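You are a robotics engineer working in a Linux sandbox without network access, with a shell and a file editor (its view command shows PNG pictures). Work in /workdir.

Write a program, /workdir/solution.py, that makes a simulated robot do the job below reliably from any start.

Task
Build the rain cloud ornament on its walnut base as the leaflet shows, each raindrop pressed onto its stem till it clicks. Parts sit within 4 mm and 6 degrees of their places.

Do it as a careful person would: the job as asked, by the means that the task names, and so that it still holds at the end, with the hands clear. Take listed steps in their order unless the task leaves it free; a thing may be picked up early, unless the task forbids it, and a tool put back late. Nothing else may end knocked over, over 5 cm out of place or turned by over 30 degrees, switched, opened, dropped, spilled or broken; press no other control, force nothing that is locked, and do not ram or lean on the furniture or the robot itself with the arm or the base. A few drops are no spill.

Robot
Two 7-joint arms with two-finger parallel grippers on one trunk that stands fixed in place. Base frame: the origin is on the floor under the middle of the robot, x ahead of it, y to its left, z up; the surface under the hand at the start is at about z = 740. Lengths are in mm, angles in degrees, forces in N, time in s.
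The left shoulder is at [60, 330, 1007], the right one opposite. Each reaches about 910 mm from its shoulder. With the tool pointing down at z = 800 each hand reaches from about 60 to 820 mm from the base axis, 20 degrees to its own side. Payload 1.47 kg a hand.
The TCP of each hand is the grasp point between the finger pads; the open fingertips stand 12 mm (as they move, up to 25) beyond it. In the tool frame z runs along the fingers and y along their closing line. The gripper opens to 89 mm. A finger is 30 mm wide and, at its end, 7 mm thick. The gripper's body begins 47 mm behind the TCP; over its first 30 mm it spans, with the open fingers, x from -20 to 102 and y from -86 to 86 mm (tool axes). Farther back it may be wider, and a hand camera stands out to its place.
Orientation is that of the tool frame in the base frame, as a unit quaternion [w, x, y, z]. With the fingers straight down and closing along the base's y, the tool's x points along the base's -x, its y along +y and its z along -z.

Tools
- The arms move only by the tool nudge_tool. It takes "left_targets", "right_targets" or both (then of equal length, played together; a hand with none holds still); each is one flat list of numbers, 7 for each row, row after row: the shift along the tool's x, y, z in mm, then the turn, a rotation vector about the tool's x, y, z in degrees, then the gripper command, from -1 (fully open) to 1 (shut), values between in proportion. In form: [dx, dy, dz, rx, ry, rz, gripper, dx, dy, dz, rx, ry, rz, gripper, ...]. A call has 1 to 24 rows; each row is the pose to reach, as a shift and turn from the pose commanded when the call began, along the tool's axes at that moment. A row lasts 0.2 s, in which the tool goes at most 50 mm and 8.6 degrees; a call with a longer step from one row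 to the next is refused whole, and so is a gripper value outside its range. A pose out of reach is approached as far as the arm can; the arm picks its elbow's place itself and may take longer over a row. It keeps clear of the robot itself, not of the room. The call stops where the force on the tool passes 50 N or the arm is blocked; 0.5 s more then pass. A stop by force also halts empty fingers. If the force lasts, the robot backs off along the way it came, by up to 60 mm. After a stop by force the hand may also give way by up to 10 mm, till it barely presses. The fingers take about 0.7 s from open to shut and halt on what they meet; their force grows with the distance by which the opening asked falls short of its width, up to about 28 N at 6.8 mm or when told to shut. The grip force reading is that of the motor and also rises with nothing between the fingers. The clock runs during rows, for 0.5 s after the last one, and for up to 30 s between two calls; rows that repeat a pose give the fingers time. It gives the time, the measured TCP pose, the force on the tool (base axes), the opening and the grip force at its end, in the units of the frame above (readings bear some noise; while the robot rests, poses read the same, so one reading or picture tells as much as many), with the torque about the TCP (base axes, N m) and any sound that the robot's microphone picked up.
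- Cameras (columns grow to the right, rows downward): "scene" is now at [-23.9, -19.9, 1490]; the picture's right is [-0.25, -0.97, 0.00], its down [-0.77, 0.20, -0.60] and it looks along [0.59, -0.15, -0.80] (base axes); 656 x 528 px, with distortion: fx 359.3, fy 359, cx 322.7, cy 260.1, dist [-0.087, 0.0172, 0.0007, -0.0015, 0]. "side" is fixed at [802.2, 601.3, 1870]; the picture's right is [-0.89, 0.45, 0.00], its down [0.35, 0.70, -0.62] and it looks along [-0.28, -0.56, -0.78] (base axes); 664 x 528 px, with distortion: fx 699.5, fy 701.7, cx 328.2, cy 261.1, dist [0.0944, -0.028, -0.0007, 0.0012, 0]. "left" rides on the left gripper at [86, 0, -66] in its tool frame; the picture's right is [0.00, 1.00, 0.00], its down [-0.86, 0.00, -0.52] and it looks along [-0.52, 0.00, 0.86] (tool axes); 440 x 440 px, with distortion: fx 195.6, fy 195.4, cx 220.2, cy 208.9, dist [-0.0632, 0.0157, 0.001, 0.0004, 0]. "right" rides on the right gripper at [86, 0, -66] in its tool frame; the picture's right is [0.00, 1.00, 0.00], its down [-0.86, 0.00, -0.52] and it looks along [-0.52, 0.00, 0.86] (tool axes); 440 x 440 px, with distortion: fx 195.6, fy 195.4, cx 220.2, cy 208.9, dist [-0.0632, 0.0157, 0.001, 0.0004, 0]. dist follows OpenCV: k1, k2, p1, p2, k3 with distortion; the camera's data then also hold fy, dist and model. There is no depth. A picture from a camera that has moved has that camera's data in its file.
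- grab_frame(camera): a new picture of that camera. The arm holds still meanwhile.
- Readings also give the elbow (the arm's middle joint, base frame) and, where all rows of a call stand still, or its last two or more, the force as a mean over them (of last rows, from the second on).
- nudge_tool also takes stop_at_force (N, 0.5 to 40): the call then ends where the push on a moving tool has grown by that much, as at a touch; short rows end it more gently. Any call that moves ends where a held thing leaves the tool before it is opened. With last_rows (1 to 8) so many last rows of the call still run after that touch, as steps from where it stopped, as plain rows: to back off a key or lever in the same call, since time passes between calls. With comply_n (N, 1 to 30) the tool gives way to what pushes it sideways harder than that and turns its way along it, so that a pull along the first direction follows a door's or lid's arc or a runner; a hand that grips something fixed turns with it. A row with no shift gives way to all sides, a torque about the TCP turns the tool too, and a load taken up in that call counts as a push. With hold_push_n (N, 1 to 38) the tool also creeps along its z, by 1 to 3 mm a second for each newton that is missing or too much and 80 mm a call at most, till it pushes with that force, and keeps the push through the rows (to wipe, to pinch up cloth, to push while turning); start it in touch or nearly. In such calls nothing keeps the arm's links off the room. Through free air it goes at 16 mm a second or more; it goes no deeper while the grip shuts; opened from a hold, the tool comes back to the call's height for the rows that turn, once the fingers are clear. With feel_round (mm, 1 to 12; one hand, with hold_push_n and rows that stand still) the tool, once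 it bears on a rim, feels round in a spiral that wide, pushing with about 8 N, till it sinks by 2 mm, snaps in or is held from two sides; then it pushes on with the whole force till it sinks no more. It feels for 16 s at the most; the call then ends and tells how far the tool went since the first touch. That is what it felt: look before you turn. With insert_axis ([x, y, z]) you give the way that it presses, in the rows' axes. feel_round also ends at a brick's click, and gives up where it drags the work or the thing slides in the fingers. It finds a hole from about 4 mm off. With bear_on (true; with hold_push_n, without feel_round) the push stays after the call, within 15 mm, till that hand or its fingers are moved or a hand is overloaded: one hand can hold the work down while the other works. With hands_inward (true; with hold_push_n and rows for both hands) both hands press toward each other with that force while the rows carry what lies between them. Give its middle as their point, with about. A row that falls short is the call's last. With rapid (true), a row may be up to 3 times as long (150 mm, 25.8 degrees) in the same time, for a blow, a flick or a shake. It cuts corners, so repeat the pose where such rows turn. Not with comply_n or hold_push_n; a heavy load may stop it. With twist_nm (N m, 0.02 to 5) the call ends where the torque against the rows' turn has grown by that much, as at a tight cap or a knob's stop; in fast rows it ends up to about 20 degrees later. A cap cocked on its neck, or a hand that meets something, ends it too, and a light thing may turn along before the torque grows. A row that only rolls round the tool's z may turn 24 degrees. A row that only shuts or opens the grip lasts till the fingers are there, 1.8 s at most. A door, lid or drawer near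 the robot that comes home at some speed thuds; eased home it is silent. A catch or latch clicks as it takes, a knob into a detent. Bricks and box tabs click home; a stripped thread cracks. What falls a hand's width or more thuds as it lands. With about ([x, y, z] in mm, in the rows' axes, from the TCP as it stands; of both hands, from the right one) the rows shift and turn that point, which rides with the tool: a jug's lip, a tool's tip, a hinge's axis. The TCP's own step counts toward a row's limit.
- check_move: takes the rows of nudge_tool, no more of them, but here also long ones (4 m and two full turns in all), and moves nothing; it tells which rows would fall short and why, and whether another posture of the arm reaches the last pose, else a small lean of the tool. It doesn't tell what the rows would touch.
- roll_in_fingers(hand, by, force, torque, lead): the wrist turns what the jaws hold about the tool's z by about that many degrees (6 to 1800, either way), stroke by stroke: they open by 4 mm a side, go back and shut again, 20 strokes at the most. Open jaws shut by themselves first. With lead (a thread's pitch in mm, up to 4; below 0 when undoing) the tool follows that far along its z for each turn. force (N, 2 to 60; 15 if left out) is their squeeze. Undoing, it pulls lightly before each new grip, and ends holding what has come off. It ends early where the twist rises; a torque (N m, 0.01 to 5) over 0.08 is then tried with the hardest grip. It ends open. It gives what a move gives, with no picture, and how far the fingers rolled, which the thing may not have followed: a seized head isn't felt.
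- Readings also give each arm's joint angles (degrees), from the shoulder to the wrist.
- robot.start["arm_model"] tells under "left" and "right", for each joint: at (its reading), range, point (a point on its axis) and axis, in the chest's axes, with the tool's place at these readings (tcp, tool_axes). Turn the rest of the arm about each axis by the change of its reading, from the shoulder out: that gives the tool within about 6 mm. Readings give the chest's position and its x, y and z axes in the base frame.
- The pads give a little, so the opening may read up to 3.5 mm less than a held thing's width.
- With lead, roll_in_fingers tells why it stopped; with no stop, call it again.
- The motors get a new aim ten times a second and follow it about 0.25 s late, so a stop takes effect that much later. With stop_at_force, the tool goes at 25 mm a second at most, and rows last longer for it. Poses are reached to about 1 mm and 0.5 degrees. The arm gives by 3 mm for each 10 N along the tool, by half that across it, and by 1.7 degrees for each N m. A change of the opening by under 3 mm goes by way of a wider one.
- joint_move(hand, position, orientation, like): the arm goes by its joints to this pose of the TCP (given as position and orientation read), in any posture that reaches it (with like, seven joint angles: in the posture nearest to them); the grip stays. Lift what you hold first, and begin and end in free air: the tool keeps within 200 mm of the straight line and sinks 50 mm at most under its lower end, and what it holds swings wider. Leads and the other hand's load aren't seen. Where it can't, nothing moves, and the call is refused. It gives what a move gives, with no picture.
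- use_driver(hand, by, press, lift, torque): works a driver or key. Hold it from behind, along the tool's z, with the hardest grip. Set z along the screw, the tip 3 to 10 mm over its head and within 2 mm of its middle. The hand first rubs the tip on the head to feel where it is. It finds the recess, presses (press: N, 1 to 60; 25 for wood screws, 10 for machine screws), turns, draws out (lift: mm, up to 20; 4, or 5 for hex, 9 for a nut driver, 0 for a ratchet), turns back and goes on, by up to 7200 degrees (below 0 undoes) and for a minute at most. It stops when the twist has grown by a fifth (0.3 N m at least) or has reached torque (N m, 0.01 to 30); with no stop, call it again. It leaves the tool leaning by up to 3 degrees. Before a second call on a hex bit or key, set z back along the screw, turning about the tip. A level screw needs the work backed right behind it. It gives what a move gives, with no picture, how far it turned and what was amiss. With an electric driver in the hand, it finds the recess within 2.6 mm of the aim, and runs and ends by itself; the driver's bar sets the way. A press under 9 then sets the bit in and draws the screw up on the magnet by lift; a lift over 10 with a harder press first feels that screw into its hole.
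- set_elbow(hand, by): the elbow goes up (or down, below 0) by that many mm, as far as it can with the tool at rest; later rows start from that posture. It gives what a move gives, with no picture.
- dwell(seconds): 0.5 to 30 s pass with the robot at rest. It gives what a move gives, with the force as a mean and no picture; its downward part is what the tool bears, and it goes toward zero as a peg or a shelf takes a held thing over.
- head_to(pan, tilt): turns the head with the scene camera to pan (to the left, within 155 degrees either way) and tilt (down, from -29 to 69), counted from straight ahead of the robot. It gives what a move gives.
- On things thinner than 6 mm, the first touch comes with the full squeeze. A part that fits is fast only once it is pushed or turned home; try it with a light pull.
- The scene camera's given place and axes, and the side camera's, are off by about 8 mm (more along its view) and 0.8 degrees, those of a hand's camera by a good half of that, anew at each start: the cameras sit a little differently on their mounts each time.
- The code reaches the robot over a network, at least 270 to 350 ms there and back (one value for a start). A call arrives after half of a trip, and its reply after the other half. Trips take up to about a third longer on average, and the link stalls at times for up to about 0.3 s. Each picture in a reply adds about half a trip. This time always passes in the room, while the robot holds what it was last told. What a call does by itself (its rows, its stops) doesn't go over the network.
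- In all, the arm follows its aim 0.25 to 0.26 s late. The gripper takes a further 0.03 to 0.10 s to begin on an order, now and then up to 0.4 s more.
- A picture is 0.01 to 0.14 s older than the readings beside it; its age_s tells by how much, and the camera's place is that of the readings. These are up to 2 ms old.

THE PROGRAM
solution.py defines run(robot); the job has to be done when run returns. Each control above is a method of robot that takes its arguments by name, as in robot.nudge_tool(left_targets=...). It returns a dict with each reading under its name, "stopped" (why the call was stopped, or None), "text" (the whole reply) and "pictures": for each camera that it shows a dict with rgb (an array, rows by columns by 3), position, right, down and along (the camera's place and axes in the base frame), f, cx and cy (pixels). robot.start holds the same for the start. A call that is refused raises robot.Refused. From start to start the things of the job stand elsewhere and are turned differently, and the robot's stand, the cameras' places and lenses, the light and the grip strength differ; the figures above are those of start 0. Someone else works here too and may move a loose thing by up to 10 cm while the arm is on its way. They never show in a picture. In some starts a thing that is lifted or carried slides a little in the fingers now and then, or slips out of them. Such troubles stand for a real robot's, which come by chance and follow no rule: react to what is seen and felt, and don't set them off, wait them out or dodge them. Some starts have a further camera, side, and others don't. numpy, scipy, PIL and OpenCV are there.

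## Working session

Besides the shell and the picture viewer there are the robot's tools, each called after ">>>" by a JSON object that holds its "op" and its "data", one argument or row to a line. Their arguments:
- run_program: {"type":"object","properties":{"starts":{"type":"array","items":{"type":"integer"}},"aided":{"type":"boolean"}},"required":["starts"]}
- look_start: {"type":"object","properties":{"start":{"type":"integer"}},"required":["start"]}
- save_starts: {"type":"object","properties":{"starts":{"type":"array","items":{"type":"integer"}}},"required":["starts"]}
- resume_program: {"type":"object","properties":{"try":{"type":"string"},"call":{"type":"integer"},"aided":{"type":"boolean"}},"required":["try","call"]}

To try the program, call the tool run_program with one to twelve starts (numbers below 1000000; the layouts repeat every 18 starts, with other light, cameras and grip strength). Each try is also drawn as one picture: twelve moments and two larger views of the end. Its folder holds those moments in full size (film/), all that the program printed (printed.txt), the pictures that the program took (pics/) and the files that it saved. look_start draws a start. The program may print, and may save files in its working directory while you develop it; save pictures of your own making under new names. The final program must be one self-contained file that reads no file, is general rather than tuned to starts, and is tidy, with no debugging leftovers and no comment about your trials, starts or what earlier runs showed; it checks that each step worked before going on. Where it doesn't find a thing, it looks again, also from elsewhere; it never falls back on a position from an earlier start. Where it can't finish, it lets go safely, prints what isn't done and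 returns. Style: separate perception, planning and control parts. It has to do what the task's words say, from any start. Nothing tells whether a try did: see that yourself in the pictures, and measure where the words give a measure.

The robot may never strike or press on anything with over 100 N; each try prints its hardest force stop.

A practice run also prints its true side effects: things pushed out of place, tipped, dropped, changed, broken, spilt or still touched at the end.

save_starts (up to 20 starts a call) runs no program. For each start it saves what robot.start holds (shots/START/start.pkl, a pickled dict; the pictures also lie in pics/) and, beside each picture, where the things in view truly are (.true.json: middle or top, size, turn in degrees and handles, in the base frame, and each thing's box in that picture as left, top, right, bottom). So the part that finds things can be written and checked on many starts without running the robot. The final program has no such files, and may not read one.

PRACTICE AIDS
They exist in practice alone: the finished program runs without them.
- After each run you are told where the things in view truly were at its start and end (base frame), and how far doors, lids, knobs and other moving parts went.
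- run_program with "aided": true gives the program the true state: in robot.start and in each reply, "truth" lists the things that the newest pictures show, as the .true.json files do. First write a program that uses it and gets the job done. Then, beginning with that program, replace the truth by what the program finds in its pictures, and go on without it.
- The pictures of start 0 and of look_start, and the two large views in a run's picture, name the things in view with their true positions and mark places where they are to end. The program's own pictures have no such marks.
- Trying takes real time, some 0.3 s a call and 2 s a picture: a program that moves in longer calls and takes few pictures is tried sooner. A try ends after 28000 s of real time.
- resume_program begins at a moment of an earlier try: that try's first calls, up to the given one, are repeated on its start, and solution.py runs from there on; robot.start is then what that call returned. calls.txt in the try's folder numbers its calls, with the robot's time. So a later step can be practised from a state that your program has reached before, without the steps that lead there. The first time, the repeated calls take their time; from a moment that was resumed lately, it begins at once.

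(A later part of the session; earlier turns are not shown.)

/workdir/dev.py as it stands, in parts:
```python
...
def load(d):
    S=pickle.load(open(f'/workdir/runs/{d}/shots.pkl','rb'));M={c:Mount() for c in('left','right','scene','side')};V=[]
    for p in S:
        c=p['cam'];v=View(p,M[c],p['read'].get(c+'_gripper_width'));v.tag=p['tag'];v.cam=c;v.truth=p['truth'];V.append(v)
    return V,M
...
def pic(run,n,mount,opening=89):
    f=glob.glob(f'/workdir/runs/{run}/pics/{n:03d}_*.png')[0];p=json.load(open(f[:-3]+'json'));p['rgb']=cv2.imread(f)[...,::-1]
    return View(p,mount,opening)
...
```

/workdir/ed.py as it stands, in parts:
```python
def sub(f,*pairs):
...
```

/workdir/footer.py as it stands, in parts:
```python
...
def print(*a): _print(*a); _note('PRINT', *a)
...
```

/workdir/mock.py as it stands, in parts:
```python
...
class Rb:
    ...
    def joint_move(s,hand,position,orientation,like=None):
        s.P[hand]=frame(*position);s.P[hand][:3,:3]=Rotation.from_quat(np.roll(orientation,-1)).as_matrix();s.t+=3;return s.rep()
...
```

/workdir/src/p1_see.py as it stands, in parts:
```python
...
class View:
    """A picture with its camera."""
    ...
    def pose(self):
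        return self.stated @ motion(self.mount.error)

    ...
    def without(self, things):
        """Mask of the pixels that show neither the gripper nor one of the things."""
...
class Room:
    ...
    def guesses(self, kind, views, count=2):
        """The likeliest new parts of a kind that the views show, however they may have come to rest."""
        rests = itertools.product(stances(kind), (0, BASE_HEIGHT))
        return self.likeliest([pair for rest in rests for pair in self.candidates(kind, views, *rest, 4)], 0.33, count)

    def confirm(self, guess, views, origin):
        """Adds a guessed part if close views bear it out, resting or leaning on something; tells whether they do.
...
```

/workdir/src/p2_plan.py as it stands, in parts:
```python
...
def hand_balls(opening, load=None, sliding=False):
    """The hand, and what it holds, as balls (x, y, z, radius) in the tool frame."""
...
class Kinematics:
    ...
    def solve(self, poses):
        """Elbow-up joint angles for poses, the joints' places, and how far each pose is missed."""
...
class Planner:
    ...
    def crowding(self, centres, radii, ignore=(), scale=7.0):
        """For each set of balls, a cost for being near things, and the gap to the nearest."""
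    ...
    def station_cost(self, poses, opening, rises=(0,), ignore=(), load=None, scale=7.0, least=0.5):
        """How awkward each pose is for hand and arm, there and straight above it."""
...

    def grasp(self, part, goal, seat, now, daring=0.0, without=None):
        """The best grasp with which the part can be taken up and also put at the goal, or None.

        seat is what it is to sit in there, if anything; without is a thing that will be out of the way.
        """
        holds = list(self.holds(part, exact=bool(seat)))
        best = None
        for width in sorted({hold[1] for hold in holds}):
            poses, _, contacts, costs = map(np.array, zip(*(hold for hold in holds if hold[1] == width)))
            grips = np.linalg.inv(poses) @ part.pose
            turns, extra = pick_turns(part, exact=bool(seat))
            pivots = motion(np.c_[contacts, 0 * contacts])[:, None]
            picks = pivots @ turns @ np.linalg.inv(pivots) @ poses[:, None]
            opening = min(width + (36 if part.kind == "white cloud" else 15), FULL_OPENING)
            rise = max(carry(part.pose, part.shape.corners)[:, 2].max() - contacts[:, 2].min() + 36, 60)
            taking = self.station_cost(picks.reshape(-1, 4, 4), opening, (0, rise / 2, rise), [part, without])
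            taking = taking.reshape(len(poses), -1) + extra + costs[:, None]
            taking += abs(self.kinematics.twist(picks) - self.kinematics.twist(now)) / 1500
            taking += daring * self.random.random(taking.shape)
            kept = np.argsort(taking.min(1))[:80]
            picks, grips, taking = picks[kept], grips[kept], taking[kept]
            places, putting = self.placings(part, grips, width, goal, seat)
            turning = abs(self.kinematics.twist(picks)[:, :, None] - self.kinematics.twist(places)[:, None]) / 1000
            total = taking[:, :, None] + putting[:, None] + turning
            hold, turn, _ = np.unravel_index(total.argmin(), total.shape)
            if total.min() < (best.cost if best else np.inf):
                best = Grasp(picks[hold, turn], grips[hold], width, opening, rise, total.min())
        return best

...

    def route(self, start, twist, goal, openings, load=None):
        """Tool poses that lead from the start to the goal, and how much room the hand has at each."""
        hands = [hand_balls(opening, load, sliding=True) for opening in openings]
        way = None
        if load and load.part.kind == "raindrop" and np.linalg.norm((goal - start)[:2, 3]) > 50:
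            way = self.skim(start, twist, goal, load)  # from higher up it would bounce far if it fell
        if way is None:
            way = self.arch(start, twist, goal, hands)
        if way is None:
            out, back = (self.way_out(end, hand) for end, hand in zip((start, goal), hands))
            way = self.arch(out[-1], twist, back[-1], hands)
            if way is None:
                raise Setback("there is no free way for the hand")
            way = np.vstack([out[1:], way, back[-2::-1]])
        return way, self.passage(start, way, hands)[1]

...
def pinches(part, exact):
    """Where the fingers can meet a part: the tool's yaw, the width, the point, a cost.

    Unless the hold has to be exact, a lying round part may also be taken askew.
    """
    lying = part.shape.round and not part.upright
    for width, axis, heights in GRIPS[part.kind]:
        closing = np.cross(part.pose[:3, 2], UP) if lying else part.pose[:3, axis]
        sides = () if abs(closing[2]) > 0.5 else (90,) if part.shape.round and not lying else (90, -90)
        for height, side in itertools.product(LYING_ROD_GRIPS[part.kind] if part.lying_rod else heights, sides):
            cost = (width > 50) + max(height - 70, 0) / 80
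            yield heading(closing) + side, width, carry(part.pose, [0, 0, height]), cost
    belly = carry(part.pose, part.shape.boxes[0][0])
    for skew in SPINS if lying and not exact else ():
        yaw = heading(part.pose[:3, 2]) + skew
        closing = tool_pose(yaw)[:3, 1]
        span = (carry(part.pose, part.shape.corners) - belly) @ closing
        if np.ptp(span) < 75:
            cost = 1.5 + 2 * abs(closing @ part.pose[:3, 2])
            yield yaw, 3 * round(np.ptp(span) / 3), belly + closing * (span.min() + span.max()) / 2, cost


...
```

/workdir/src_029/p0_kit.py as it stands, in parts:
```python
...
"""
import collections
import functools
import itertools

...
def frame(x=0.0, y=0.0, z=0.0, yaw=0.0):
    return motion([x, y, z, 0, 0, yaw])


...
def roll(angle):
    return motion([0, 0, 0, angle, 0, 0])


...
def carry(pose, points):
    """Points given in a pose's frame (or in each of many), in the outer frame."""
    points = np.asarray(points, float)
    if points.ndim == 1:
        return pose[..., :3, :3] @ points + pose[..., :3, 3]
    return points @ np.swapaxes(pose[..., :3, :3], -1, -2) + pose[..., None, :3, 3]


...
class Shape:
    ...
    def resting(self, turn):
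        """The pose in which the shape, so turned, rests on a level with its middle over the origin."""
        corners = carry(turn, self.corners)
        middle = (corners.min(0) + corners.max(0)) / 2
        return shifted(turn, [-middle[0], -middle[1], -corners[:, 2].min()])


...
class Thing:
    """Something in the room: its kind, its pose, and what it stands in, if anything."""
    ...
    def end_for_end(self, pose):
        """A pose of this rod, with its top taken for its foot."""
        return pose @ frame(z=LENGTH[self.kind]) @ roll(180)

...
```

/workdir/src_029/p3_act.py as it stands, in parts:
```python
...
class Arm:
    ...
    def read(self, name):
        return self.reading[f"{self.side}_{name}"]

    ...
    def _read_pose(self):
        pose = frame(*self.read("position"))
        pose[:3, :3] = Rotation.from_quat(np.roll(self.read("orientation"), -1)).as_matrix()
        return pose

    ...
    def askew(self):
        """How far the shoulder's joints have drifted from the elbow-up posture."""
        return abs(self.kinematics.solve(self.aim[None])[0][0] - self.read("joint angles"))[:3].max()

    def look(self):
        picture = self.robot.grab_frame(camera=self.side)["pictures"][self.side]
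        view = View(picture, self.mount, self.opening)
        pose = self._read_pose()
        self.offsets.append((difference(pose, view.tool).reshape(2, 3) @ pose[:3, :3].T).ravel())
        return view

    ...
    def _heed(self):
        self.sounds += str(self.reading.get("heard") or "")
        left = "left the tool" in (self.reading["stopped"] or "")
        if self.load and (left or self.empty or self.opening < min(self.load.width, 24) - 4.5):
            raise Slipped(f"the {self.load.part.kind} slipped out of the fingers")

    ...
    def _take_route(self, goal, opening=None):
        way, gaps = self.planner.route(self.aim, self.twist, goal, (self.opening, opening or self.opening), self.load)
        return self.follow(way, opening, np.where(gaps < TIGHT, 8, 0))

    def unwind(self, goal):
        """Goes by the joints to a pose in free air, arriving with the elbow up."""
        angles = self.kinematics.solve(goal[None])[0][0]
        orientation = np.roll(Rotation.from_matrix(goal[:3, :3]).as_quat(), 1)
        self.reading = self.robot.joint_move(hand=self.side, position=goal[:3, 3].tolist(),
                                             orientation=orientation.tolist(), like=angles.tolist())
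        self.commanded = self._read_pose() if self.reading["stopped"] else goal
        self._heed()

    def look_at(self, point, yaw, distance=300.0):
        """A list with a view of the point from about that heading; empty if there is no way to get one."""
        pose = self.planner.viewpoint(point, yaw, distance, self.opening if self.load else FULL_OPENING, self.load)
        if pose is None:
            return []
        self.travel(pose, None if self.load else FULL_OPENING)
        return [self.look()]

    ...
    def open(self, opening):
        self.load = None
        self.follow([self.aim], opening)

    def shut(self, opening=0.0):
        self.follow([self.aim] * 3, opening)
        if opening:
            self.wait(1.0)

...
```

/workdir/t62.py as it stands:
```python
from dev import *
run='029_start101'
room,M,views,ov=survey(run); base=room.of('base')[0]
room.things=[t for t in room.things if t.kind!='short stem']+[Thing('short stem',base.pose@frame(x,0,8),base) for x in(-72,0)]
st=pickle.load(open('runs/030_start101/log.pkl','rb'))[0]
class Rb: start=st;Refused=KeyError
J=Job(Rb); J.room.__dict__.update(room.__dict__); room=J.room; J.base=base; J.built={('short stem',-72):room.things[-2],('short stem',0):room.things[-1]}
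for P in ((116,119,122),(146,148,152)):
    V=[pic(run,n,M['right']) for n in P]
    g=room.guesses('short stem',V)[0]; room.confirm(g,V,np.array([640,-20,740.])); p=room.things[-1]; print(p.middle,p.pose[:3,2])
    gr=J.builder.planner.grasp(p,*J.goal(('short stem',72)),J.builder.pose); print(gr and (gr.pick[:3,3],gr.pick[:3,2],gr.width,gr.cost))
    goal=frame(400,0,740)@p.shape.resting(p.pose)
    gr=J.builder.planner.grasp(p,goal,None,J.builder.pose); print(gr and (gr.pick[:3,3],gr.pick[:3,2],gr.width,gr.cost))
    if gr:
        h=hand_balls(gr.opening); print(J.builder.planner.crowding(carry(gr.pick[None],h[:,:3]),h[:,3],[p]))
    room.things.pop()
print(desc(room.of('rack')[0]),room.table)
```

```bash
cd /workdir; python - <<'EOF'
s=open('t62.py').read()
s=s[:s.index('for P in')]+'''
for W,P in (((111,113),(116,119,122)),((139,142),(144,146,148)),((173,176),(178,181,183))):
    V=[pic(run,n,M['right']) for n in P]
    G=room.guesses('short stem',[pic(run,n,M['right']) for n in W]); print([(g.middle,g.pose[:3,2]) for g in G])
    room.confirm(G[0],V,np.array([640,-20,740.])); p=room.things[-1]; print(p.middle,p.pose[:3,2])
    for rev in (0,1):
        gr=J.builder.planner.grasp(p,*J.goal(('short stem',72)),J.builder.pose); print(' exact',gr and (gr.pick[:3,3],gr.pick[:3,2],gr.width,gr.cost))
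        goal=frame(400,0,741)@p.shape.resting(p.pose)
        gr=J.builder.planner.grasp(p,goal,None,J.builder.pose); print(' fetch',gr and (gr.pick[:3,3],gr.pick[:3,2],gr.width,gr.cost))
        if gr:
            h=hand_balls(gr.opening); print(J.builder.planner.crowding(carry(gr.pick[None],h[:,:3]),h[:,3],[p]))
        p.pose=p.end_for_end(p.pose)
    room.things.pop()
'''
open('t62.py','w').write(s)
EOF
python t62.py
```

```text
[(array([665.71, -50.61, 745.14]), array([ 0.78, -0.63,  0.  ]))]
[666.01 -51.51 745.14] [ 0.77 -0.64  0.  ]
 exact (array([677.28, -60.85, 770.08]), array([-0.2 ,  0.17, -0.97]), 8, np.float64(3.696724388410876))
 fetch (array([677.28, -60.85, 770.08]), array([-0.2 ,  0.17, -0.97]), 8, np.float64(2.821560428485837))
(array([1.6]), array([5.22]))
 exact None
 fetch (array([666.75, -59.42, 768.39]), array([-0.07,  0.79, -0.61]), 48, np.float64(6.080599462316436))
(array([2.16]), array([2.92]))
[(array([670.46, -50.61, 745.14]), array([ 0.67, -0.74,  0.  ]))]
[670.89 -52.49 745.14] [ 0.67 -0.75  0.  ]
 exact (array([680.64, -63.41, 770.08]), array([-0.17,  0.19, -0.97]), 8, np.float64(3.0053279672935593))
 fetch (array([682.26, -65.22, 768.72]), array([-0.09,  0.1 , -0.99]), 8, np.float64(2.139351011103354))
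(array([0.94]), array([10.9]))
 exact None
 fetch (array([670.6 , -57.73, 769.3 ]), array([ 0.04,  0.71, -0.71]), 48, np.float64(5.3175514743441195))
(array([1.72]), array([2.62]))
[(array([674.37, -51.65, 745.14]), array([-0.66,  0.75,  0.  ]))]
[675.6  -52.97 745.14] [ 0.68 -0.74 -0.  ]
 exact (array([685.49, -63.76, 770.08]), array([-0.17,  0.19, -0.97]), 8, np.float64(3.128853073392684))
 fetch (array([687.13, -65.54, 768.72]), array([-0.09,  0.1 , -0.99]), 8, np.float64(2.2381774278864595))
(array([0.89]), array([11.14]))
 exact None
 fetch (array([675.37, -58.21, 769.3 ]), array([ 0.03,  0.71, -0.71]), 48, np.float64(5.27788385900908))
(array([1.61]), array([3.55]))
```

```bash
cd /workdir; cat ed.py; cat > e24.py <<'EOF'
from ed import sub
# ---- planning
sub('2', '''    Unless the hold has to be exact, a lying round part may also be taken askew.
    """
    lying = part.shape.round and not part.upright
    for width, axis, heights in GRIPS[part.kind]:
''', '''    Unless the hold has to be exact, a lying rod may be taken near either end, and a lying round part askew.
    """
    lying = part.shape.round and not part.upright
    for width, axis, heights in GRIPS[part.kind]:
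        if part.lying_rod:
            heights = LYING_ROD_GRIPS[part.kind] if exact else LENGTH[part.kind] / 2 + np.array([-22, 0, 22])
''',
'itertools.product(LYING_ROD_GRIPS[part.kind] if part.lying_rod else heights, sides)', 'itertools.product(heights, sides)',
'''            cost = 1.5 + 2 * abs(closing @ part.pose[:3, 2])
''', '''            cost = 1.5 + (6 if part.lying_rod else 2) * abs(closing @ part.pose[:3, 2])
''',
'''    def grasp(self, part, goal, seat, now, daring=0.0, without=None):
        """The best grasp with which the part can be taken up and also put at the goal, or None.

        seat is what it is to sit in there, if anything; without is a thing that will be out of the way.
''', '''    def grasp(self, part, goal, seat, now, daring=0.0, without=None, closing=np.zeros(3)):
        """The best grasp with which the part can be taken up and also put at the goal, or None.

        seat is what it is to sit in there, if anything; without is a thing that will be out of the way;
        closing is a direction along which the fingers had better shut.
''',
'''            taking += daring * self.random.random(taking.shape)
''', '''            taking += 4 * (np.cross(picks[..., :3, 1], closing) ** 2).sum(-1)
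            taking += daring * self.random.random(taking.shape)
''',
'''    def route(self, start, twist''', '''    def lookout(self, over, load):
        """A pose beside the given one from which the camera sees past a long part onto what lay under it."""
        eye = (over @ CAMERA_ON_TOOL)[:3, 3]
        gap = np.linalg.norm(carry(over @ load.grip, load.part.shape.corners) - eye, axis=1).min()
        aside = min(25 + 0.6 * load.width * (eye[2] - self.room.table) / gap, 150)
        poses = np.array([over @ frame(y=share * aside) for share in (1, -1, 0.7, -0.7)])
        return poses[np.argmin(self.station_cost(poses, load.width, load=load, least=TIGHT) + [0, 0, 3, 3])]

    def route(self, start, twist''')
# ---- control
sub('3', '''        view = View(picture, self.mount, self.opening)
''', '''        view = View(picture, self.mount, self.opening)
        if self.load:
            view.clear = view.without([Thing(self.load.part.kind, view.tool @ self.load.grip)])
''',
('''    def unwind(self, goal):''', '''    def look_at('''), '''    def unwind(self, goal):
        """Goes by the joints to a pose in free air, arriving with the elbow as far up as the robot finds a way to."""
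        now, wanted = np.array(self.read("joint angles")), self.kinematics.solve(goal[None])[0][0]
        orientation = np.roll(Rotation.from_matrix(goal[:3, :3]).as_quat(), 1)
        for angles in now + np.outer([1, 0.6, 0.3], wanted - now):
            with contextlib.suppress(self.robot.Refused):
                self.reading = self.robot.joint_move(hand=self.side, position=goal[:3, 3].tolist(),
                                                     orientation=orientation.tolist(), like=angles.tolist())
                self.commanded = self._read_pose() if self.reading["stopped"] else goal
                self._heed()
                return
        self._take_route(goal)

''')
sub('0', 'import collections\n', 'import collections\nimport contextlib\n')
EOF
python e24.py; sed -n '/def unwind/,/def rest/p' src/p3_act.py
```

```text
def sub(f,*pairs):
    f='/workdir/src/'+{'0':'p0_kit','1':'p1_see','2':'p2_plan','3':'p3_act','4':'p4_job'}[f]+'.py' if len(f)==1 else f
    s=open(f).read()
    for a,b in zip(pairs[::2],pairs[1::2]):
        if isinstance(a,tuple):
            i=s.index(a[0]);j=s.index(a[1],i+1) if a[1] else len(s);s=s[:i]+b+s[j:]
        else:
            assert s.count(a)==1,(f,a,s.count(a))
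            s=s.replace(a,b)
    open(f,'w').write(s)
    def unwind(self, goal):
        """Goes by the joints to a pose in free air, arriving with the elbow as far up as the robot finds a way to."""
        now, wanted = np.array(self.read("joint angles")), self.kinematics.solve(goal[None])[0][0]
        orientation = np.roll(Rotation.from_matrix(goal[:3, :3]).as_quat(), 1)
        for angles in now + np.outer([1, 0.6, 0.3], wanted - now):
            with contextlib.suppress(self.robot.Refused):
                self.reading = self.robot.joint_move(hand=self.side, position=goal[:3, 3].tolist(),
                                                     orientation=orientation.tolist(), like=angles.tolist())
                self.commanded = self._read_pose() if self.reading["stopped"] else goal
                self._heed()
                return
        self._take_route(goal)

    def look_at(self, point, yaw, distance=300.0):
        """A list with a view of the point from about that heading; empty if there is no way to get one."""
        pose = self.planner.viewpoint(point, yaw, distance, self.opening if self.load else FULL_OPENING, self.load)
        if pose is None:
            return []
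        self.travel(pose, None if self.load else FULL_OPENING)
        return [self.look()]

    def rest(self):
```

```bash
cd /workdir && cat src/p0_kit.py
```

```text
"""Builds the rain cloud ornament on its walnut base.

Parts of this file: geometry and the kit's shapes, perception, planning,
control, and the job that ties them together. Lengths are in mm, angles in
degrees, poses are 4 x 4 matrices in the robot's base frame.
"""
import collections
import contextlib
import functools
import itertools

import cv2
import numpy as np
from scipy import ndimage
from scipy.spatial import cKDTree
from scipy.spatial.transform import Rotation

# =============================================================================
# Geometry
# =============================================================================

UP = np.array([0.0, 0.0, 1.0])


def unit(v):
    return v / (np.linalg.norm(v, axis=-1, keepdims=True) + 1e-12)


def wrap(angle):
    return (angle + 180.0) % 360.0 - 180.0


def heading(v):
    return np.degrees(np.arctan2(v[..., 1], v[..., 0]))


def motion(six):
    """Pose(s) from a shift and a rotation vector."""
    six = np.asarray(six, float)
    pose = np.zeros(six.shape[:-1] + (4, 4))
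    pose[..., :3, :3] = Rotation.from_rotvec(six[..., 3:], degrees=True).as_matrix()
    pose[..., :3, 3] = six[..., :3]
    pose[..., 3, 3] = 1.0
    return pose


def difference(a, b):
    """Shift and rotation vector that lead from pose a to pose b, in a's axes."""
    step = np.linalg.inv(a) @ b
    turn = Rotation.from_matrix(step[..., :3, :3]).as_rotvec(degrees=True)
    return np.concatenate([step[..., :3, 3], turn], -1)


def frame(x=0.0, y=0.0, z=0.0, yaw=0.0):
    return motion([x, y, z, 0, 0, yaw])


def pitch(angle):
    return motion([0, 0, 0, 0, angle, 0])


def roll(angle):
    return motion([0, 0, 0, angle, 0, 0])


def shifted(pose, by):
    moved = np.array(pose)
    moved[..., :3, 3] += by
    return moved


def raised(pose, by):
    return shifted(pose, by * UP)


def carry(pose, points):
    """Points given in a pose's frame (or in each of many), in the outer frame."""
    points = np.asarray(points, float)
    if points.ndim == 1:
        return pose[..., :3, :3] @ points + pose[..., :3, 3]
    return points @ np.swapaxes(pose[..., :3, :3], -1, -2) + pose[..., None, :3, 3]


def local(pose, points):
    return (points - pose[:3, 3]) @ pose[:3, :3]


def lattice(*axes):
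    return np.stack(np.meshgrid(*axes, indexing="ij"), -1).reshape(-1, len(axes)).astype(float)


def box(centre, half, radius=0.0):
    """A box with rounded edges: its core's centre and half size, and the rounding."""
    return np.array(centre, float), np.array(half, float), float(radius)


# =============================================================================
# The kit. A shape's origin is the middle of its foot; z is up, x its length.
# =============================================================================

def along_polygon(corners, step):
    """Evenly spread points on a closed polygon, and its direction at each."""
    closed = np.vstack([corners, corners[:1]])
    sides = np.diff(closed, axis=0)
    ends = np.r_[0, np.cumsum(np.linalg.norm(sides, axis=1))]
    count = max(8, int(ends[-1] / step))
    at = (np.arange(count) + 0.5) * ends[-1] / count
    side = np.searchsorted(ends, at) - 1
    direction = unit(sides[side])
    return closed[side] + direction * (at - ends[side])[:, None], direction


class Shape:
    """What all shapes derive from their corners and their inside."""

    def core(self):
        """Points well inside the shape."""
        low, high = self.corners.min(0), self.corners.max(0)
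        points = lattice(*(np.linspace(a, b, int(np.clip((b - a) / 5, 3, 14)))[1:-1] for a, b in zip(low, high)))
        return points[self.contains(points)]

    def resting(self, turn):
        """The pose in which the shape, so turned, rests on a level with its middle over the origin."""
        corners = carry(turn, self.corners)
        middle = (corners.min(0) + corners.max(0)) / 2
        return shifted(turn, [-middle[0], -middle[1], -corners[:, 2].min()])


class Slab(Shape):
    """An outline (counter-clockwise, in x and y of `stance`) with a thickness."""

    round = False

    def __init__(self, outline, thickness, stance, boxes, step, openings=()):
        self.outline = np.array(outline, float)
        self.half = thickness / 2
        self.stance = stance
        self.boxes = boxes
        self.openings = [along_polygon(rim, 2.0) for rim in openings]
        self.rim = along_polygon(self.outline, step)
        self.across = np.linspace(-0.7, 0.7, int(np.clip(thickness / step * 1.5, 1, 8))) * self.half
        self.corners = carry(stance, [[*p, w] for p in self.outline for w in (-self.half, self.half)])
        self.skin = np.vstack([self.corners, carry(stance, np.c_[self.rim[0], 0 * self.rim[0][:, 0]])])
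        self.low = self.outline.min(0) - 1
        self.raster = np.zeros(np.int32(2 * (self.outline.max(0) + 2 - self.low))[::-1], np.uint8)
        cv2.fillPoly(self.raster, [np.int32(np.round(2 * (self.outline - self.low)))], 1)

    def contains(self, points):
        p = local(self.stance, points)
        cell = np.clip(np.round(2 * (p[..., :2] - self.low)).astype(int), 0, np.array(self.raster.shape[::-1]) - 1)
        return (self.raster[cell[..., 1], cell[..., 0]] > 0) & (abs(p[..., 2]) < self.half)

    def contour(self, eye):
        """Points and tangents of the edges that show from the eye."""
        seen = local(self.stance, eye)
        finest = 0.02 * np.linalg.norm(seen)
        points, tangents = [], []
        flat, direction = self.rim
        for side in (-1, 1):
            rim = np.c_[flat, np.full(len(flat), side * self.half)]
            sight = unit(seen - rim)
            wall = sight[:, 0] * direction[:, 1] - sight[:, 1] * direction[:, 0]
            face = side * sight[:, 2]
            crease = (wall * 2 * self.half > finest) & (face * 50 > finest)
            shown = ((wall > 0) != (face > 0)) | crease
            points.append(rim[shown])
            tangents.append(np.c_[direction, np.zeros(len(flat))][shown])
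        after = unit(np.roll(self.outline, -1, 0) - self.outline)
        before = np.roll(after, 1, 0)
        sight = unit(seen[:2] - self.outline)
        facing = [sight[:, 0] * d[:, 1] - sight[:, 1] * d[:, 0] for d in (before, after)]
        sharp = ((before * after).sum(1) < 0.8) & (np.minimum(*facing) > 0.3)
        for corner in self.outline[(facing[0] * facing[1] < 0) | sharp]:
            points.append(lattice([corner[0]], [corner[1]], self.across))
            tangents.append(np.tile(UP, (len(self.across), 1)))
        points = np.vstack([carry(self.stance, np.vstack(points))] + [p for p, _ in self.openings])
        tangents = np.vstack([np.vstack(tangents) @ self.stance[:3, :3].T] + [t for _, t in self.openings])
        rays = points[:, None] + unit(eye - points)[:, None] * np.geomspace(4, 200, 24)[:, None]
        shown = ~self.contains(rays).any(1)
        return points[shown], tangents[shown]


class Lathe(Shape):
    """A convex body of revolution about z, from its profile of (radius, height)."""

    round = True

    def __init__(self, profile, boxes):
        self.profile = np.array(profile, float)
        self.boxes = boxes
        a = np.linspace(0, 2 * np.pi, 48, endpoint=False)
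        self.corners = np.vstack([np.c_[r * np.cos(a), r * np.sin(a), z + 0 * a] for r, z in profile])
        self.skin = self.corners[::4]

    def contains(self, points):
        radius = np.interp(points[..., 2], self.profile[:, 1], self.profile[:, 0], 0, 0)
        return np.hypot(points[..., 0], points[..., 1]) < radius

    def contour(self, eye):
        """Points and tangents of the silhouette, evenly spread as the eye sees it."""
        sight = unit(self.corners - eye)
        ahead = unit(sight.mean(0))
        plane = np.linalg.svd(ahead[None])[2][1:]
        flat = 200 * sight @ plane.T / (sight @ ahead)[:, None]
        hull = cv2.convexHull(np.float32(flat), returnPoints=False).ravel()
        hull = np.r_[hull, hull[0]]
        ends = np.r_[0, np.cumsum(np.linalg.norm(np.diff(flat[hull], axis=0), axis=1) + 1e-9)]
        at = (np.arange(120) + 0.5) * ends[-1] / 120
        side = np.searchsorted(ends, at) - 1
        edge = np.diff(self.corners[hull], axis=0)[side]
        share = (at - ends[side]) / np.diff(ends)[side]
        return self.corners[hull][side] + edge * share[:, None], unit(edge)


def block(length, width, height, holes=()):
    a = np.linspace(0, 2 * np.pi, 48, endpoint=False)
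    rims = [np.c_[x + r * np.cos(a), y + r * np.sin(a), height + 0 * a] for x, y, r in holes]
    outline = np.array([[1, 1], [-1, 1], [-1, -1], [1, -1]]) * [length / 2, width / 2]
    solid = box([0, 0, height / 2], [length / 2, width / 2, height / 2])
    return Slab(outline, height, frame(z=height / 2), [solid], 5.0, rims)


def rod(radius, length):
    profile = [(radius - 1, 0), (radius, 1), (radius, length - 1), (radius - 1, length)]
    return Lathe(profile, [box([0, 0, length / 2], [0, 0, length / 2 - radius + 1], radius)])


def puffs(discs):
    """Upper outline of a row of overlapping discs (x, z, radius), from right to left."""
    outline = []
    for i, (x, z, r) in enumerate(discs):
        a = np.radians(np.arange(-90 if i == 0 else 0, 271 if i == len(discs) - 1 else 181, 3.0))
        ring = np.c_[x + r * np.cos(a), z + r * np.sin(a)]
        outer = np.all([np.hypot(*(ring - [u, v]).T) > s - 1e-6 for u, v, s in discs], 0)
        outline += list(ring[outer & (ring[:, 1] > -0.1)])
    return outline


def slot_rim(x):
    return np.array([[u, side * 5.4, 54 + np.sqrt(36 ** 2 - (abs(u) - 62) ** 2)]
                     for side in (-1, 1) for u in x + side * np.linspace(-8.4, 8.4, 9)])


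def sun_rays():
    a = np.radians(-54 + 18 * np.arange(17))
    r = np.where(np.arange(17) % 2, 22.0, 30.0)
    return list(np.c_[r * np.cos(a), 58 + r * np.sin(a)])


TABLE_Z, TABLE_X = 740.0, (185.0, 965.0)
BASE_HEIGHT, HOLE_DEPTH = 26.0, 18.0
RACK_HEIGHT, RACK_FLOOR = 30.0, 5.0
HOLDER_HEIGHT, HOLDER_FLOOR = 22.0, 6.0
SLOT_X, SLOT_FLOOR, SLOT_RIM = 60.0, 66.0, 90.0
LEAFLET_LEAN = roll(-30)
BASE_HOLES = {"short stem": (-72, 0, 72), "long stem": (-36, 36), "post": (-110, 110)}
CONTENTS = {"rack": [("short stem", (x, -22, RACK_FLOOR)) for x in (-40, 0, 40)]
            + [("long stem", (x, 22, RACK_FLOOR)) for x in (-20, 20)]
            + [("post", (x, 22, RACK_FLOOR)) for x in (-60, 60)],
            "holder": [("gray cloud", (-45, 0, HOLDER_FLOOR)), ("sun", (45, 0, HOLDER_FLOOR))]}
LOOSE_PARTS = {"white cloud": 1, "raindrop": 5}
LENGTH = {"short stem": 60.0, "long stem": 100.0, "post": 175.0, "raindrop": 35.0,
          "white cloud": 106.0, "gray cloud": 66.0, "sun": 88.0}
SEAT_DEPTH = {"short stem": HOLE_DEPTH, "long stem": HOLE_DEPTH, "post": HOLE_DEPTH, "raindrop": 9.0,
              "white cloud": 20.0, "gray cloud": SLOT_RIM - SLOT_FLOOR, "sun": SLOT_RIM - SLOT_FLOOR}

SHAPES = {
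    "base": block(280, 96, BASE_HEIGHT, [(x, 0, 5.15 if kind == "post" else 4.15)
                                         for kind, xs in BASE_HOLES.items() for x in xs]),
    "rack": block(156, 80, RACK_HEIGHT),
    "holder": block(140, 44, HOLDER_HEIGHT),
    "leaflet": Slab([[214, 0], [214, 306], [-214, 306], [-214, 0]], 2, roll(90),
                    [box([0, 8, 153], [217, 10, 156]), box([0, 70, 60], [217, 70, 60])], 10.0),
    "short stem": rod(4, LENGTH["short stem"]),
    "long stem": rod(4, LENGTH["long stem"]),
    "post": rod(5, LENGTH["post"]),
    "raindrop": Lathe([(7.4, 0), (10.2, 3), (11.5, 6), (12, 9.5), (11.5, 13), (10.1, 17), (6.3, 25), (0.4, 35)],
                      [box([0, 0, 10], [0, 0, 0], 12), box([0, 0, 21], [0, 0, 0], 8.5),
                       box([0, 0, 31], [0, 0, 0], 4)]),
    "white cloud": Slab(puffs([(108, 28, 30), (62, 54, 36), (0, 62, 44), (-62, 54, 36), (-108, 28, 30)]),
                        24, roll(90),
                        [box([0, 0, 29], [128, 2, 19], 10), box([0, 0, 45], [82, 2, 35], 10),
                         box([0, 0, 53], [20, 2, 43], 10)],
                        5.0, [slot_rim(-SLOT_X), slot_rim(SLOT_X)]),
    "gray cloud": Slab([[-8, 30], [-8, 0], [8, 0], [8, 30]] + puffs([(18, 43, 13), (0, 50, 16), (-18, 43, 13)]),
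                       10, roll(90),
                       [box([0, 0, 43], [26, 0, 8], 5), box([0, 0, 33], [3, 0, 28], 5)], 2.0),
    "sun": Slab([[-8, 36.7], [-8, 0], [8, 0], [8, 36.7]] + sun_rays(), 10, roll(90),
                [box([0, 0, 58], [23, 0, 18], 5), box([0, 0, 44], [3, 0, 39], 5)], 2.0),
}


class Thing:
    """Something in the room: its kind, its pose, and what it stands in, if anything."""

    def __init__(self, kind, pose, support=None):
        self.kind = kind
        self.shape = SHAPES[kind]
        self.support = support
        self.pose = pose

    @property
    def pose(self):
        return self.support.pose @ self.offset if self.support else self.offset

    @pose.setter
    def pose(self, pose):
        self.offset = np.linalg.inv(self.support.pose) @ pose if self.support else pose

    @property
    def middle(self):
        corners = self.shape.corners
        return carry(self.pose, (corners.min(0) + corners.max(0)) / 2)

    @property
    def upright(self):
        return self.pose[2, 2] > 0.95

    @property
    def lying_rod(self):
        return self.kind in BASE_HOLES and not self.upright

    def put(self, pose, support=None):
        self.support = support
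        self.pose = pose

    def end_for_end(self, pose):
        """A pose of this rod, with its top taken for its foot."""
        return pose @ frame(z=LENGTH[self.kind]) @ roll(180)

    def distance(self, points):
        """How far points are from the thing's rough outer form; below zero inside."""
        points = local(self.pose, points)
        gaps = []
        for centre, half, radius in self.shape.boxes:
            d = abs(points - centre) - half
            outside = np.maximum(d, 0)
            gaps.append(np.sqrt(np.einsum("...i,...i", outside, outside)) + np.minimum(d.max(-1), 0) - radius)
        return np.min(gaps, 0)


# The gripper, in the tool frame.
FULL_OPENING = 89.0
CAMERA_ON_TOOL = frame(86.4, 0, -66.3) @ pitch(-31.13) @ frame(yaw=90)


def finger_tip(opening):
    """How far the fingertips stand beyond the TCP; they swing on 55 mm links."""
    return np.sqrt(55.0 ** 2 - (opening / 2 - 9.0) ** 2) - 30.0
```

```bash
cd /workdir && sed -n 1,330p src/p4_job.py
```

```text
# =============================================================================
# The job
# =============================================================================

# The leaflet's steps: each part, and where it goes along the base, to the right as seen from the front.
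STEPS = ([("short stem", x) for x in (-72, 0, 72)] + [("long stem", x) for x in (-36, 36)]
         + [("raindrop", x) for x in (0, -72, 72, -36, 36)] + [("post", x) for x in (-110, 110)]
         + [("white cloud", 0), ("sun", SLOT_X), ("gray cloud", -SLOT_X)])
TRIES = 9
PECKS = 8


class Hollow(Setback):
    """There is nothing where a part should find its seat."""


class NoClick(Setback):
    """A raindrop went right down on its stem without a click."""


class Job:
    def __init__(self, robot):
        self.robot = robot
        self.room = Room()
        self.arms = [Arm(robot, side, self.room) for side in ("left", "right")]
        self.helper, self.builder = self.arms
        self.base = None
        self.built = {}

    def use(self, arm):
        """Gives the table to one arm."""
        for other in self.arms:
            if other is not arm:
                other.rest()
        return arm

    def nearest_arm(self, point):
        """The arm for a place; the builder, unless the other is much nearer."""
        helper, builder = (np.linalg.norm(point - arm.kinematics.shoulder) for arm in (self.helper, self.builder))
        return self.helper if helper < builder - 80 else self.builder

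    # ---- Looking around -----------------------------------------------------

    def survey(self):
        """Finds everything on the table, and how each hand's camera sits."""
        room = self.room
        overview, views = self.overlook()
        room.discover_leaflets(overview, views)
        views = self.find_base(views)
        own = [view for view in views if view.mount is self.builder.mount]
        for kind in CONTENTS:
            self.find_fixture(kind, own)
        self.find_front(own)
        rack = room.of("rack")[0]
        other = [view for view in views if view.mount is self.helper.mount]
        other += self.circle(self.use(self.helper), rack.middle, (90, 0, -90, -150))
        fit(room.of("base", "rack", "post"), other, FIXED, room.things, WIDE_SEARCH, mount=self.helper.mount)
        views = own + other
        for leaflet in room.of("leaflet"):
            fit([leaflet], views, ON_TABLE, room.things, WIDE_SEARCH)
        for kind, count in LOOSE_PARTS.items():
            room.discover(kind, views, count)
            room.strays += [(kind, self.base.middle)] * (count - len(room.of(kind)))
        room.clutter = Clutter(views, room.things, room.table)
        if room.strays:
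            self.find_strays()
            room.clutter = Clutter(views, room.things, room.table)

    def overlook(self):
        """First views from high above the table: the head's, and some of each hand."""
        def stations(arm, *places):
            for x, y, yaw in places:
                arm.unwind(shifted(tool_pose(yaw, 15), [x, y, TABLE_Z + 370]))
                yield arm.look()

        left, right = self.arms
        for arm in (right, left):
            arm.rise(max(TABLE_Z + 360 - arm.pose[2, 3], 0), step=42.0)
        right.unwind(right.rest_pose)
        views = list(stations(left, (450, 150, -20), (430, 380, 10)))
        left.rest()
        self.robot.head_to(pan=-15, tilt=48)
        overview = View(self.robot.grab_frame(camera="scene")["pictures"]["scene"], Mount())
        return overview, views + list(stations(right, (500, -450, -10), (450, -130, 10)))

    def circle(self, arm, point, turns, distance=300.0):
        """Views of a point from several sides, counted from the arm's own heading."""
        turns = sorted(wrap(np.array(turns, float)), reverse=arm.twist > 0)
        return [view for turn in turns for view in arm.look_at(point, arm.kinematics.azimuth(point) + turn, distance)]

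    def sweep(self, around):
        """More and more views of the table, beginning near a point."""
        points = lattice([340, 660], [-750, -450, -150, 150, 450], [self.room.table])
        for point in sorted(points, key=lambda p: np.linalg.norm(p - around)):
            arm = self.builder if self.builder.load or not self.room.clutter else self.nearest_arm(point)
            yield self.circle(self.use(arm), point, (-35, 35), 380.0)

    def find_base(self, views):
        """Finds the base, and with it the table's height and how the builder's camera sits."""
        for more in itertools.chain([[]], self.sweep(self.builder.pose[:3, 3])):
            views = views + more
            for base in spot("base", views, self.room.table, self.room.things):
                self.builder = self.nearest_arm(base.middle)
                self.helper = next(arm for arm in self.arms if arm is not self.builder)
                turn = heading(base.pose[:3, 0]) - self.builder.kinematics.azimuth(base.middle)
                views += self.circle(self.use(self.builder), base.middle, turn + np.arange(4) * 90, 315.0)
                own = [view for view in views if view.mount is self.builder.mount]
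                fit([base], own, (30, 30, 3, 0, 0, 10), (), WIDE_SEARCH, mount=self.builder.mount)
                if self.room.belief(base, own) > 0.78:
                    self.base, self.room.table = base, base.pose[2, 3]
                    self.room.things.append(base)
                    return views
                self.builder.mount.error = np.zeros(6)
        raise Setback("the base is not to be seen")

    def find_fixture(self, kind, views):
        for more in itertools.chain([[]], self.sweep(self.base.middle)):
            views += more
            if self.room.discover_fixture(kind, views):
                return
        raise Setback(f"the {kind} is not to be seen")

    def find_front(self, views):
        """Turns the base's frame so that its brass plate is at the front."""
        for turn in (None, 90, -90, 60, -60, 120, -120):
            if turn:
                face = carry(self.base.pose, [0, 48 * np.sign(turn), 13])
                views = views + self.builder.look_at(face, heading(self.base.pose[:3, 0]) + turn, 260.0)
            side = plate_side(self.base, views, self.room.things)
            if side:
                self.base.pose = self.base.pose @ frame(yaw=90 + 90 * side)
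                return
        raise Setback("the base's plate is not to be seen")

    def find_strays(self):
        while self.room.strays:
            self.search(*self.room.strays.pop())

    def search(self, kind, around):
        """Looks for a part near a point, in seats too, then all over the table; tells whether it showed."""
        around, views = np.r_[around[:2], self.room.table], []
        for part in self.empty_seats(kind):
            if np.linalg.norm((part.middle - around)[:2]) < 150 and self.tally(part, views, 2)[0] > 1:
                self.room.things.append(part)
                return True
        views = self.circle(self.use(self.nearest_arm(around)), around, (-50, 50), 340.0)
        for views in itertools.chain([views], self.sweep(around)):
            for guess in self.room.guesses(kind, views):
                arm = self.use(self.nearest_arm(guess.middle))
                close = self.circle(arm, guess.middle, (-80, 0, 80), 190.0 + LENGTH[kind] / 2)
                if self.room.confirm(guess, close, around):
                    return True
        return False

    def empty_seats(self, kind):
        """A part of that kind in each seat that it may have dropped into."""
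        parts = [Thing(kind, fixture.pose @ frame(*place), fixture) for fixture in self.room.of(*CONTENTS)
                 for name, place in CONTENTS[fixture.kind] if name == kind]
        parts += [Thing(kind, *self.goal(step)) for step in self.steps_left()[:1] if step[0] == kind]
        return [part for part in parts if all(other.distance(part.middle) > 0 for other in self.room.of(kind))]

    def tally(self, part, views, enough=1):
        """How many views show the part in its place, and how many don't; more are added while that is in doubt."""
        verdicts = [self.room.verdict(part, view) for view in views]
        for turn in sorted((-135, 0, 135), key=lambda turn: abs(turn - self.builder.twist)):
            if verdicts.count(1) < enough and verdicts.count(-1) < 4 / enough:
                more = self.circle(self.use(self.builder), part.middle, [turn], 200.0 + LENGTH[part.kind])
                verdicts += [self.room.verdict(part, view) for view in more]
                views += more
        return verdicts.count(1), verdicts.count(-1)

    def track_base(self, view):
        """Brings the base's pose up to date; tells whether it still stood where it was."""
        before = self.base.pose
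        if self.room.track(self.base, [view]):
            return np.linalg.norm(difference(before, self.base.pose)) < 3
        for views in itertools.chain([self.circle(self.builder, self.base.middle, (-60, 60), 380.0)],
                                     self.sweep(self.base.middle)):
            if self.room.relocate(self.base, views):
                return False
        raise Setback("the base is not to be seen")

    # ---- Building -----------------------------------------------------------

    def steps_left(self):
        return [step for step in STEPS if step not in self.built]

    def build(self):
        setbacks = collections.Counter()
        while self.steps_left():
            step = self.steps_left()[0]
            try:
                self.find_strays()
                self.fit_part(step, setbacks[step])
                if not self.steps_left():
                    self.inspect()
            except (Setback, self.robot.Refused) as setback:
                print(f"{describe(step)}: {setback}")
                self.recover()
                setbacks[step] += 1
                if setbacks[step] == TRIES:
                    raise Setback(f"{describe(step)} failed {TRIES} times") from setback

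    def fit_part(self, step, attempt):
        """Takes a part of the step's kind and puts it into its seat; later attempts vary the way."""
        arm, daring = self.builder, min(0.4 * attempt, 1.5)
        if arm.load and (attempt % 3 == 2 or arm.load.part.kind != step[0]):
            self.put_away(arm)
            self.inspect()
        if not arm.load:
            self.take(arm, *self.choose(step, daring))
        try:
            self.seat(arm, step, daring)
        except (Hollow, NoClick) as trouble:
            if step[0] == "raindrop":
                arm.rise(35, step=10.0)
                self.put_away(arm)
                mend = self.turn_over if isinstance(trouble, NoClick) else self.feel_for
                mend(stem_step(step))
            raise

    def goal(self, step):
        """The pose that a step's part is to have, and the thing that it sits in or on."""
        kind, x = step
        if kind in BASE_HOLES:
            return self.base.pose @ frame(x, 0, BASE_HEIGHT - HOLE_DEPTH), self.base
        if kind == "raindrop":
            stem = self.built[stem_step(step)]
            return stem.pose @ frame(z=LENGTH[stem.kind] - SEAT_DEPTH[kind]), stem
        if kind == "white cloud":
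            return self.base.pose @ frame(z=BASE_HEIGHT - HOLE_DEPTH + LENGTH["post"] - SEAT_DEPTH[kind]), self.base
        cloud = self.built["white cloud", 0]
        return cloud.pose @ frame(x, 0, SLOT_FLOOR), cloud

    def choose(self, step, daring):
        """The handiest loose part for a step, with its grasp; a part in an awkward place is fetched first."""
        kind, arm = step[0], self.builder
        if self.helper.load:
            self.put_away(self.helper)
        if not self.loose(kind) and not self.search(kind, self.base.middle):
            raise Setback(f"no loose {kind} is to be seen")
        for may_fetch in (True, False):
            options = [(part, arm.planner.grasp(part, *self.goal(step), arm.pose, daring)) for part in self.loose(kind)]
            options.sort(key=lambda option: option[1].cost if option[1] else np.inf)
            part, grasp = options[0]
            budget = grasp.cost - 1 if grasp else np.inf
            if budget < 2 or not may_fetch or not any(self.fetch(part, step, budget, daring) for part, _ in options):
                break
        if not grasp:
            self.room.lose(part)
            raise Setback(f"no hand can get at the {kind}")
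        return part, grasp

    def loose(self, kind):
        return [part for part in self.room.of(kind) if part not in self.built.values()]

    def fetch(self, part, step, budget, daring):
        """Sets a part down where the builder gets at it well, if that can be done at less than some cost."""
        place = free_place(self.room, [arm.kinematics.shoulder for arm in self.arms])
        yaws = () if part.support else range(0, 360, 360 if part.shape.round and part.upright else 45)
        goals = [place @ frame(yaw=yaw) @ part.shape.resting(part.pose) for yaw in yaws]
        sequels = [(self.builder.planner.grasp(Thing(part.kind, goal), *self.goal(step), self.builder.pose), goal)
                   for goal in goals]
        sequels = [(then.cost, goal) for then, goal in sequels if then and then.cost < budget]
        best = None
        for later, goal in sorted(sequels, key=lambda sequel: sequel[0])[:3]:
            for cost, *plan in self.ways_to_fetch(part, goal, daring):
                if cost + later < budget:
                    budget, best = cost + later, (goal, *plan)
        if best:
            goal, arm, grasp, lift = best
            if lift:
                self.take(*lift)
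            self.take(arm, part, grasp)
            self.set_down(arm, arm.planner.placing(arm.load, [goal], None, arm.pose))
            if lift:
                self.put_back(lift[0])
        return bool(best)

    def ways_to_fetch(self, part, goal, daring):
        """Cost, arm and grasp for each way; and how the other arm takes a post out of the way for it, if it does."""
        posts = [post for post in self.loose("post") if post.support and post.distance(part.middle) < 260]
        for (arm, other), post in itertools.product(itertools.permutations(self.arms), [None] + posts):
            grasp = arm.planner.grasp(part, goal, None, arm.pose, daring, without=post)
            lift = grasp and post and other.planner.grasp(post, post.pose, post.support, other.pose)
            if lift:
                yield grasp.cost + lift.cost + 1, arm, grasp, (other, post, lift)
            elif grasp and not post:
                yield grasp.cost, arm, grasp, None

    def close_on(self, arm, part, grasp):
        """Looks at the part from just above it and shuts the fingers on it; gives the tool's intended pose."""
        self.use(arm).travel(raised(grasp.pick, grasp.rise), grasp.opening)
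        before = part.pose
        if not (part.support or part.kind in BASE_HOLES or self.room.track(part, [arm.look()])):
            self.room.lose(part)
            raise Setback(f"the {part.kind} is no longer where it was")
        pick = part.pose @ np.linalg.inv(before) @ grasp.pick
        lowest = raised(pick, -4 * part.lying_rod)  # a lying rod is so thin that the fingers go down till they touch
        if not arm.move(raised(pick, 6), force=5) or arm.feel_to(lowest, 3) and arm.above(pick) > 3:
            if not part.support:
                self.room.lose(part)
            raise Setback(f"the fingers met something on the way to the {part.kind}")
        arm.shut(LIGHT_HOLD.get(part.kind, 0.0))
        return pick

    def take(self, arm, part, grasp):
        """Grips the part and lifts it clear."""
        pick = self.close_on(arm, part, grasp)
        self.built = {step: other for step, other in self.built.items() if other is not part}
        if not arm.holds(part, grasp):
            self.room.lose(part)
            raise Setback(f"the fingers missed the {part.kind}")
        off = difference(arm.pose, pick) * [1, 0, 1, 0, 1, 0]
        arm.load = Load(part, motion(off) @ grasp.grip, grasp.width)
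        self.room.things.remove(part)
        if not arm.rise(grasp.rise, step=10.0):
            raise Setback(f"the {part.kind} didn't come free")

    def let_go(self, arm, part):
        """Opens the fingers and raises them over the part."""
        arm.open(arm.opening + 10)
        if part not in self.room.things:
            self.room.things.append(part)
        arm.rise(carry(part.pose, part.shape.corners)[:, 2].max() + 45 - arm.pose[2, 3])

    def put_back(self, arm):
        """Returns the held rod to its hole in the rack."""
```

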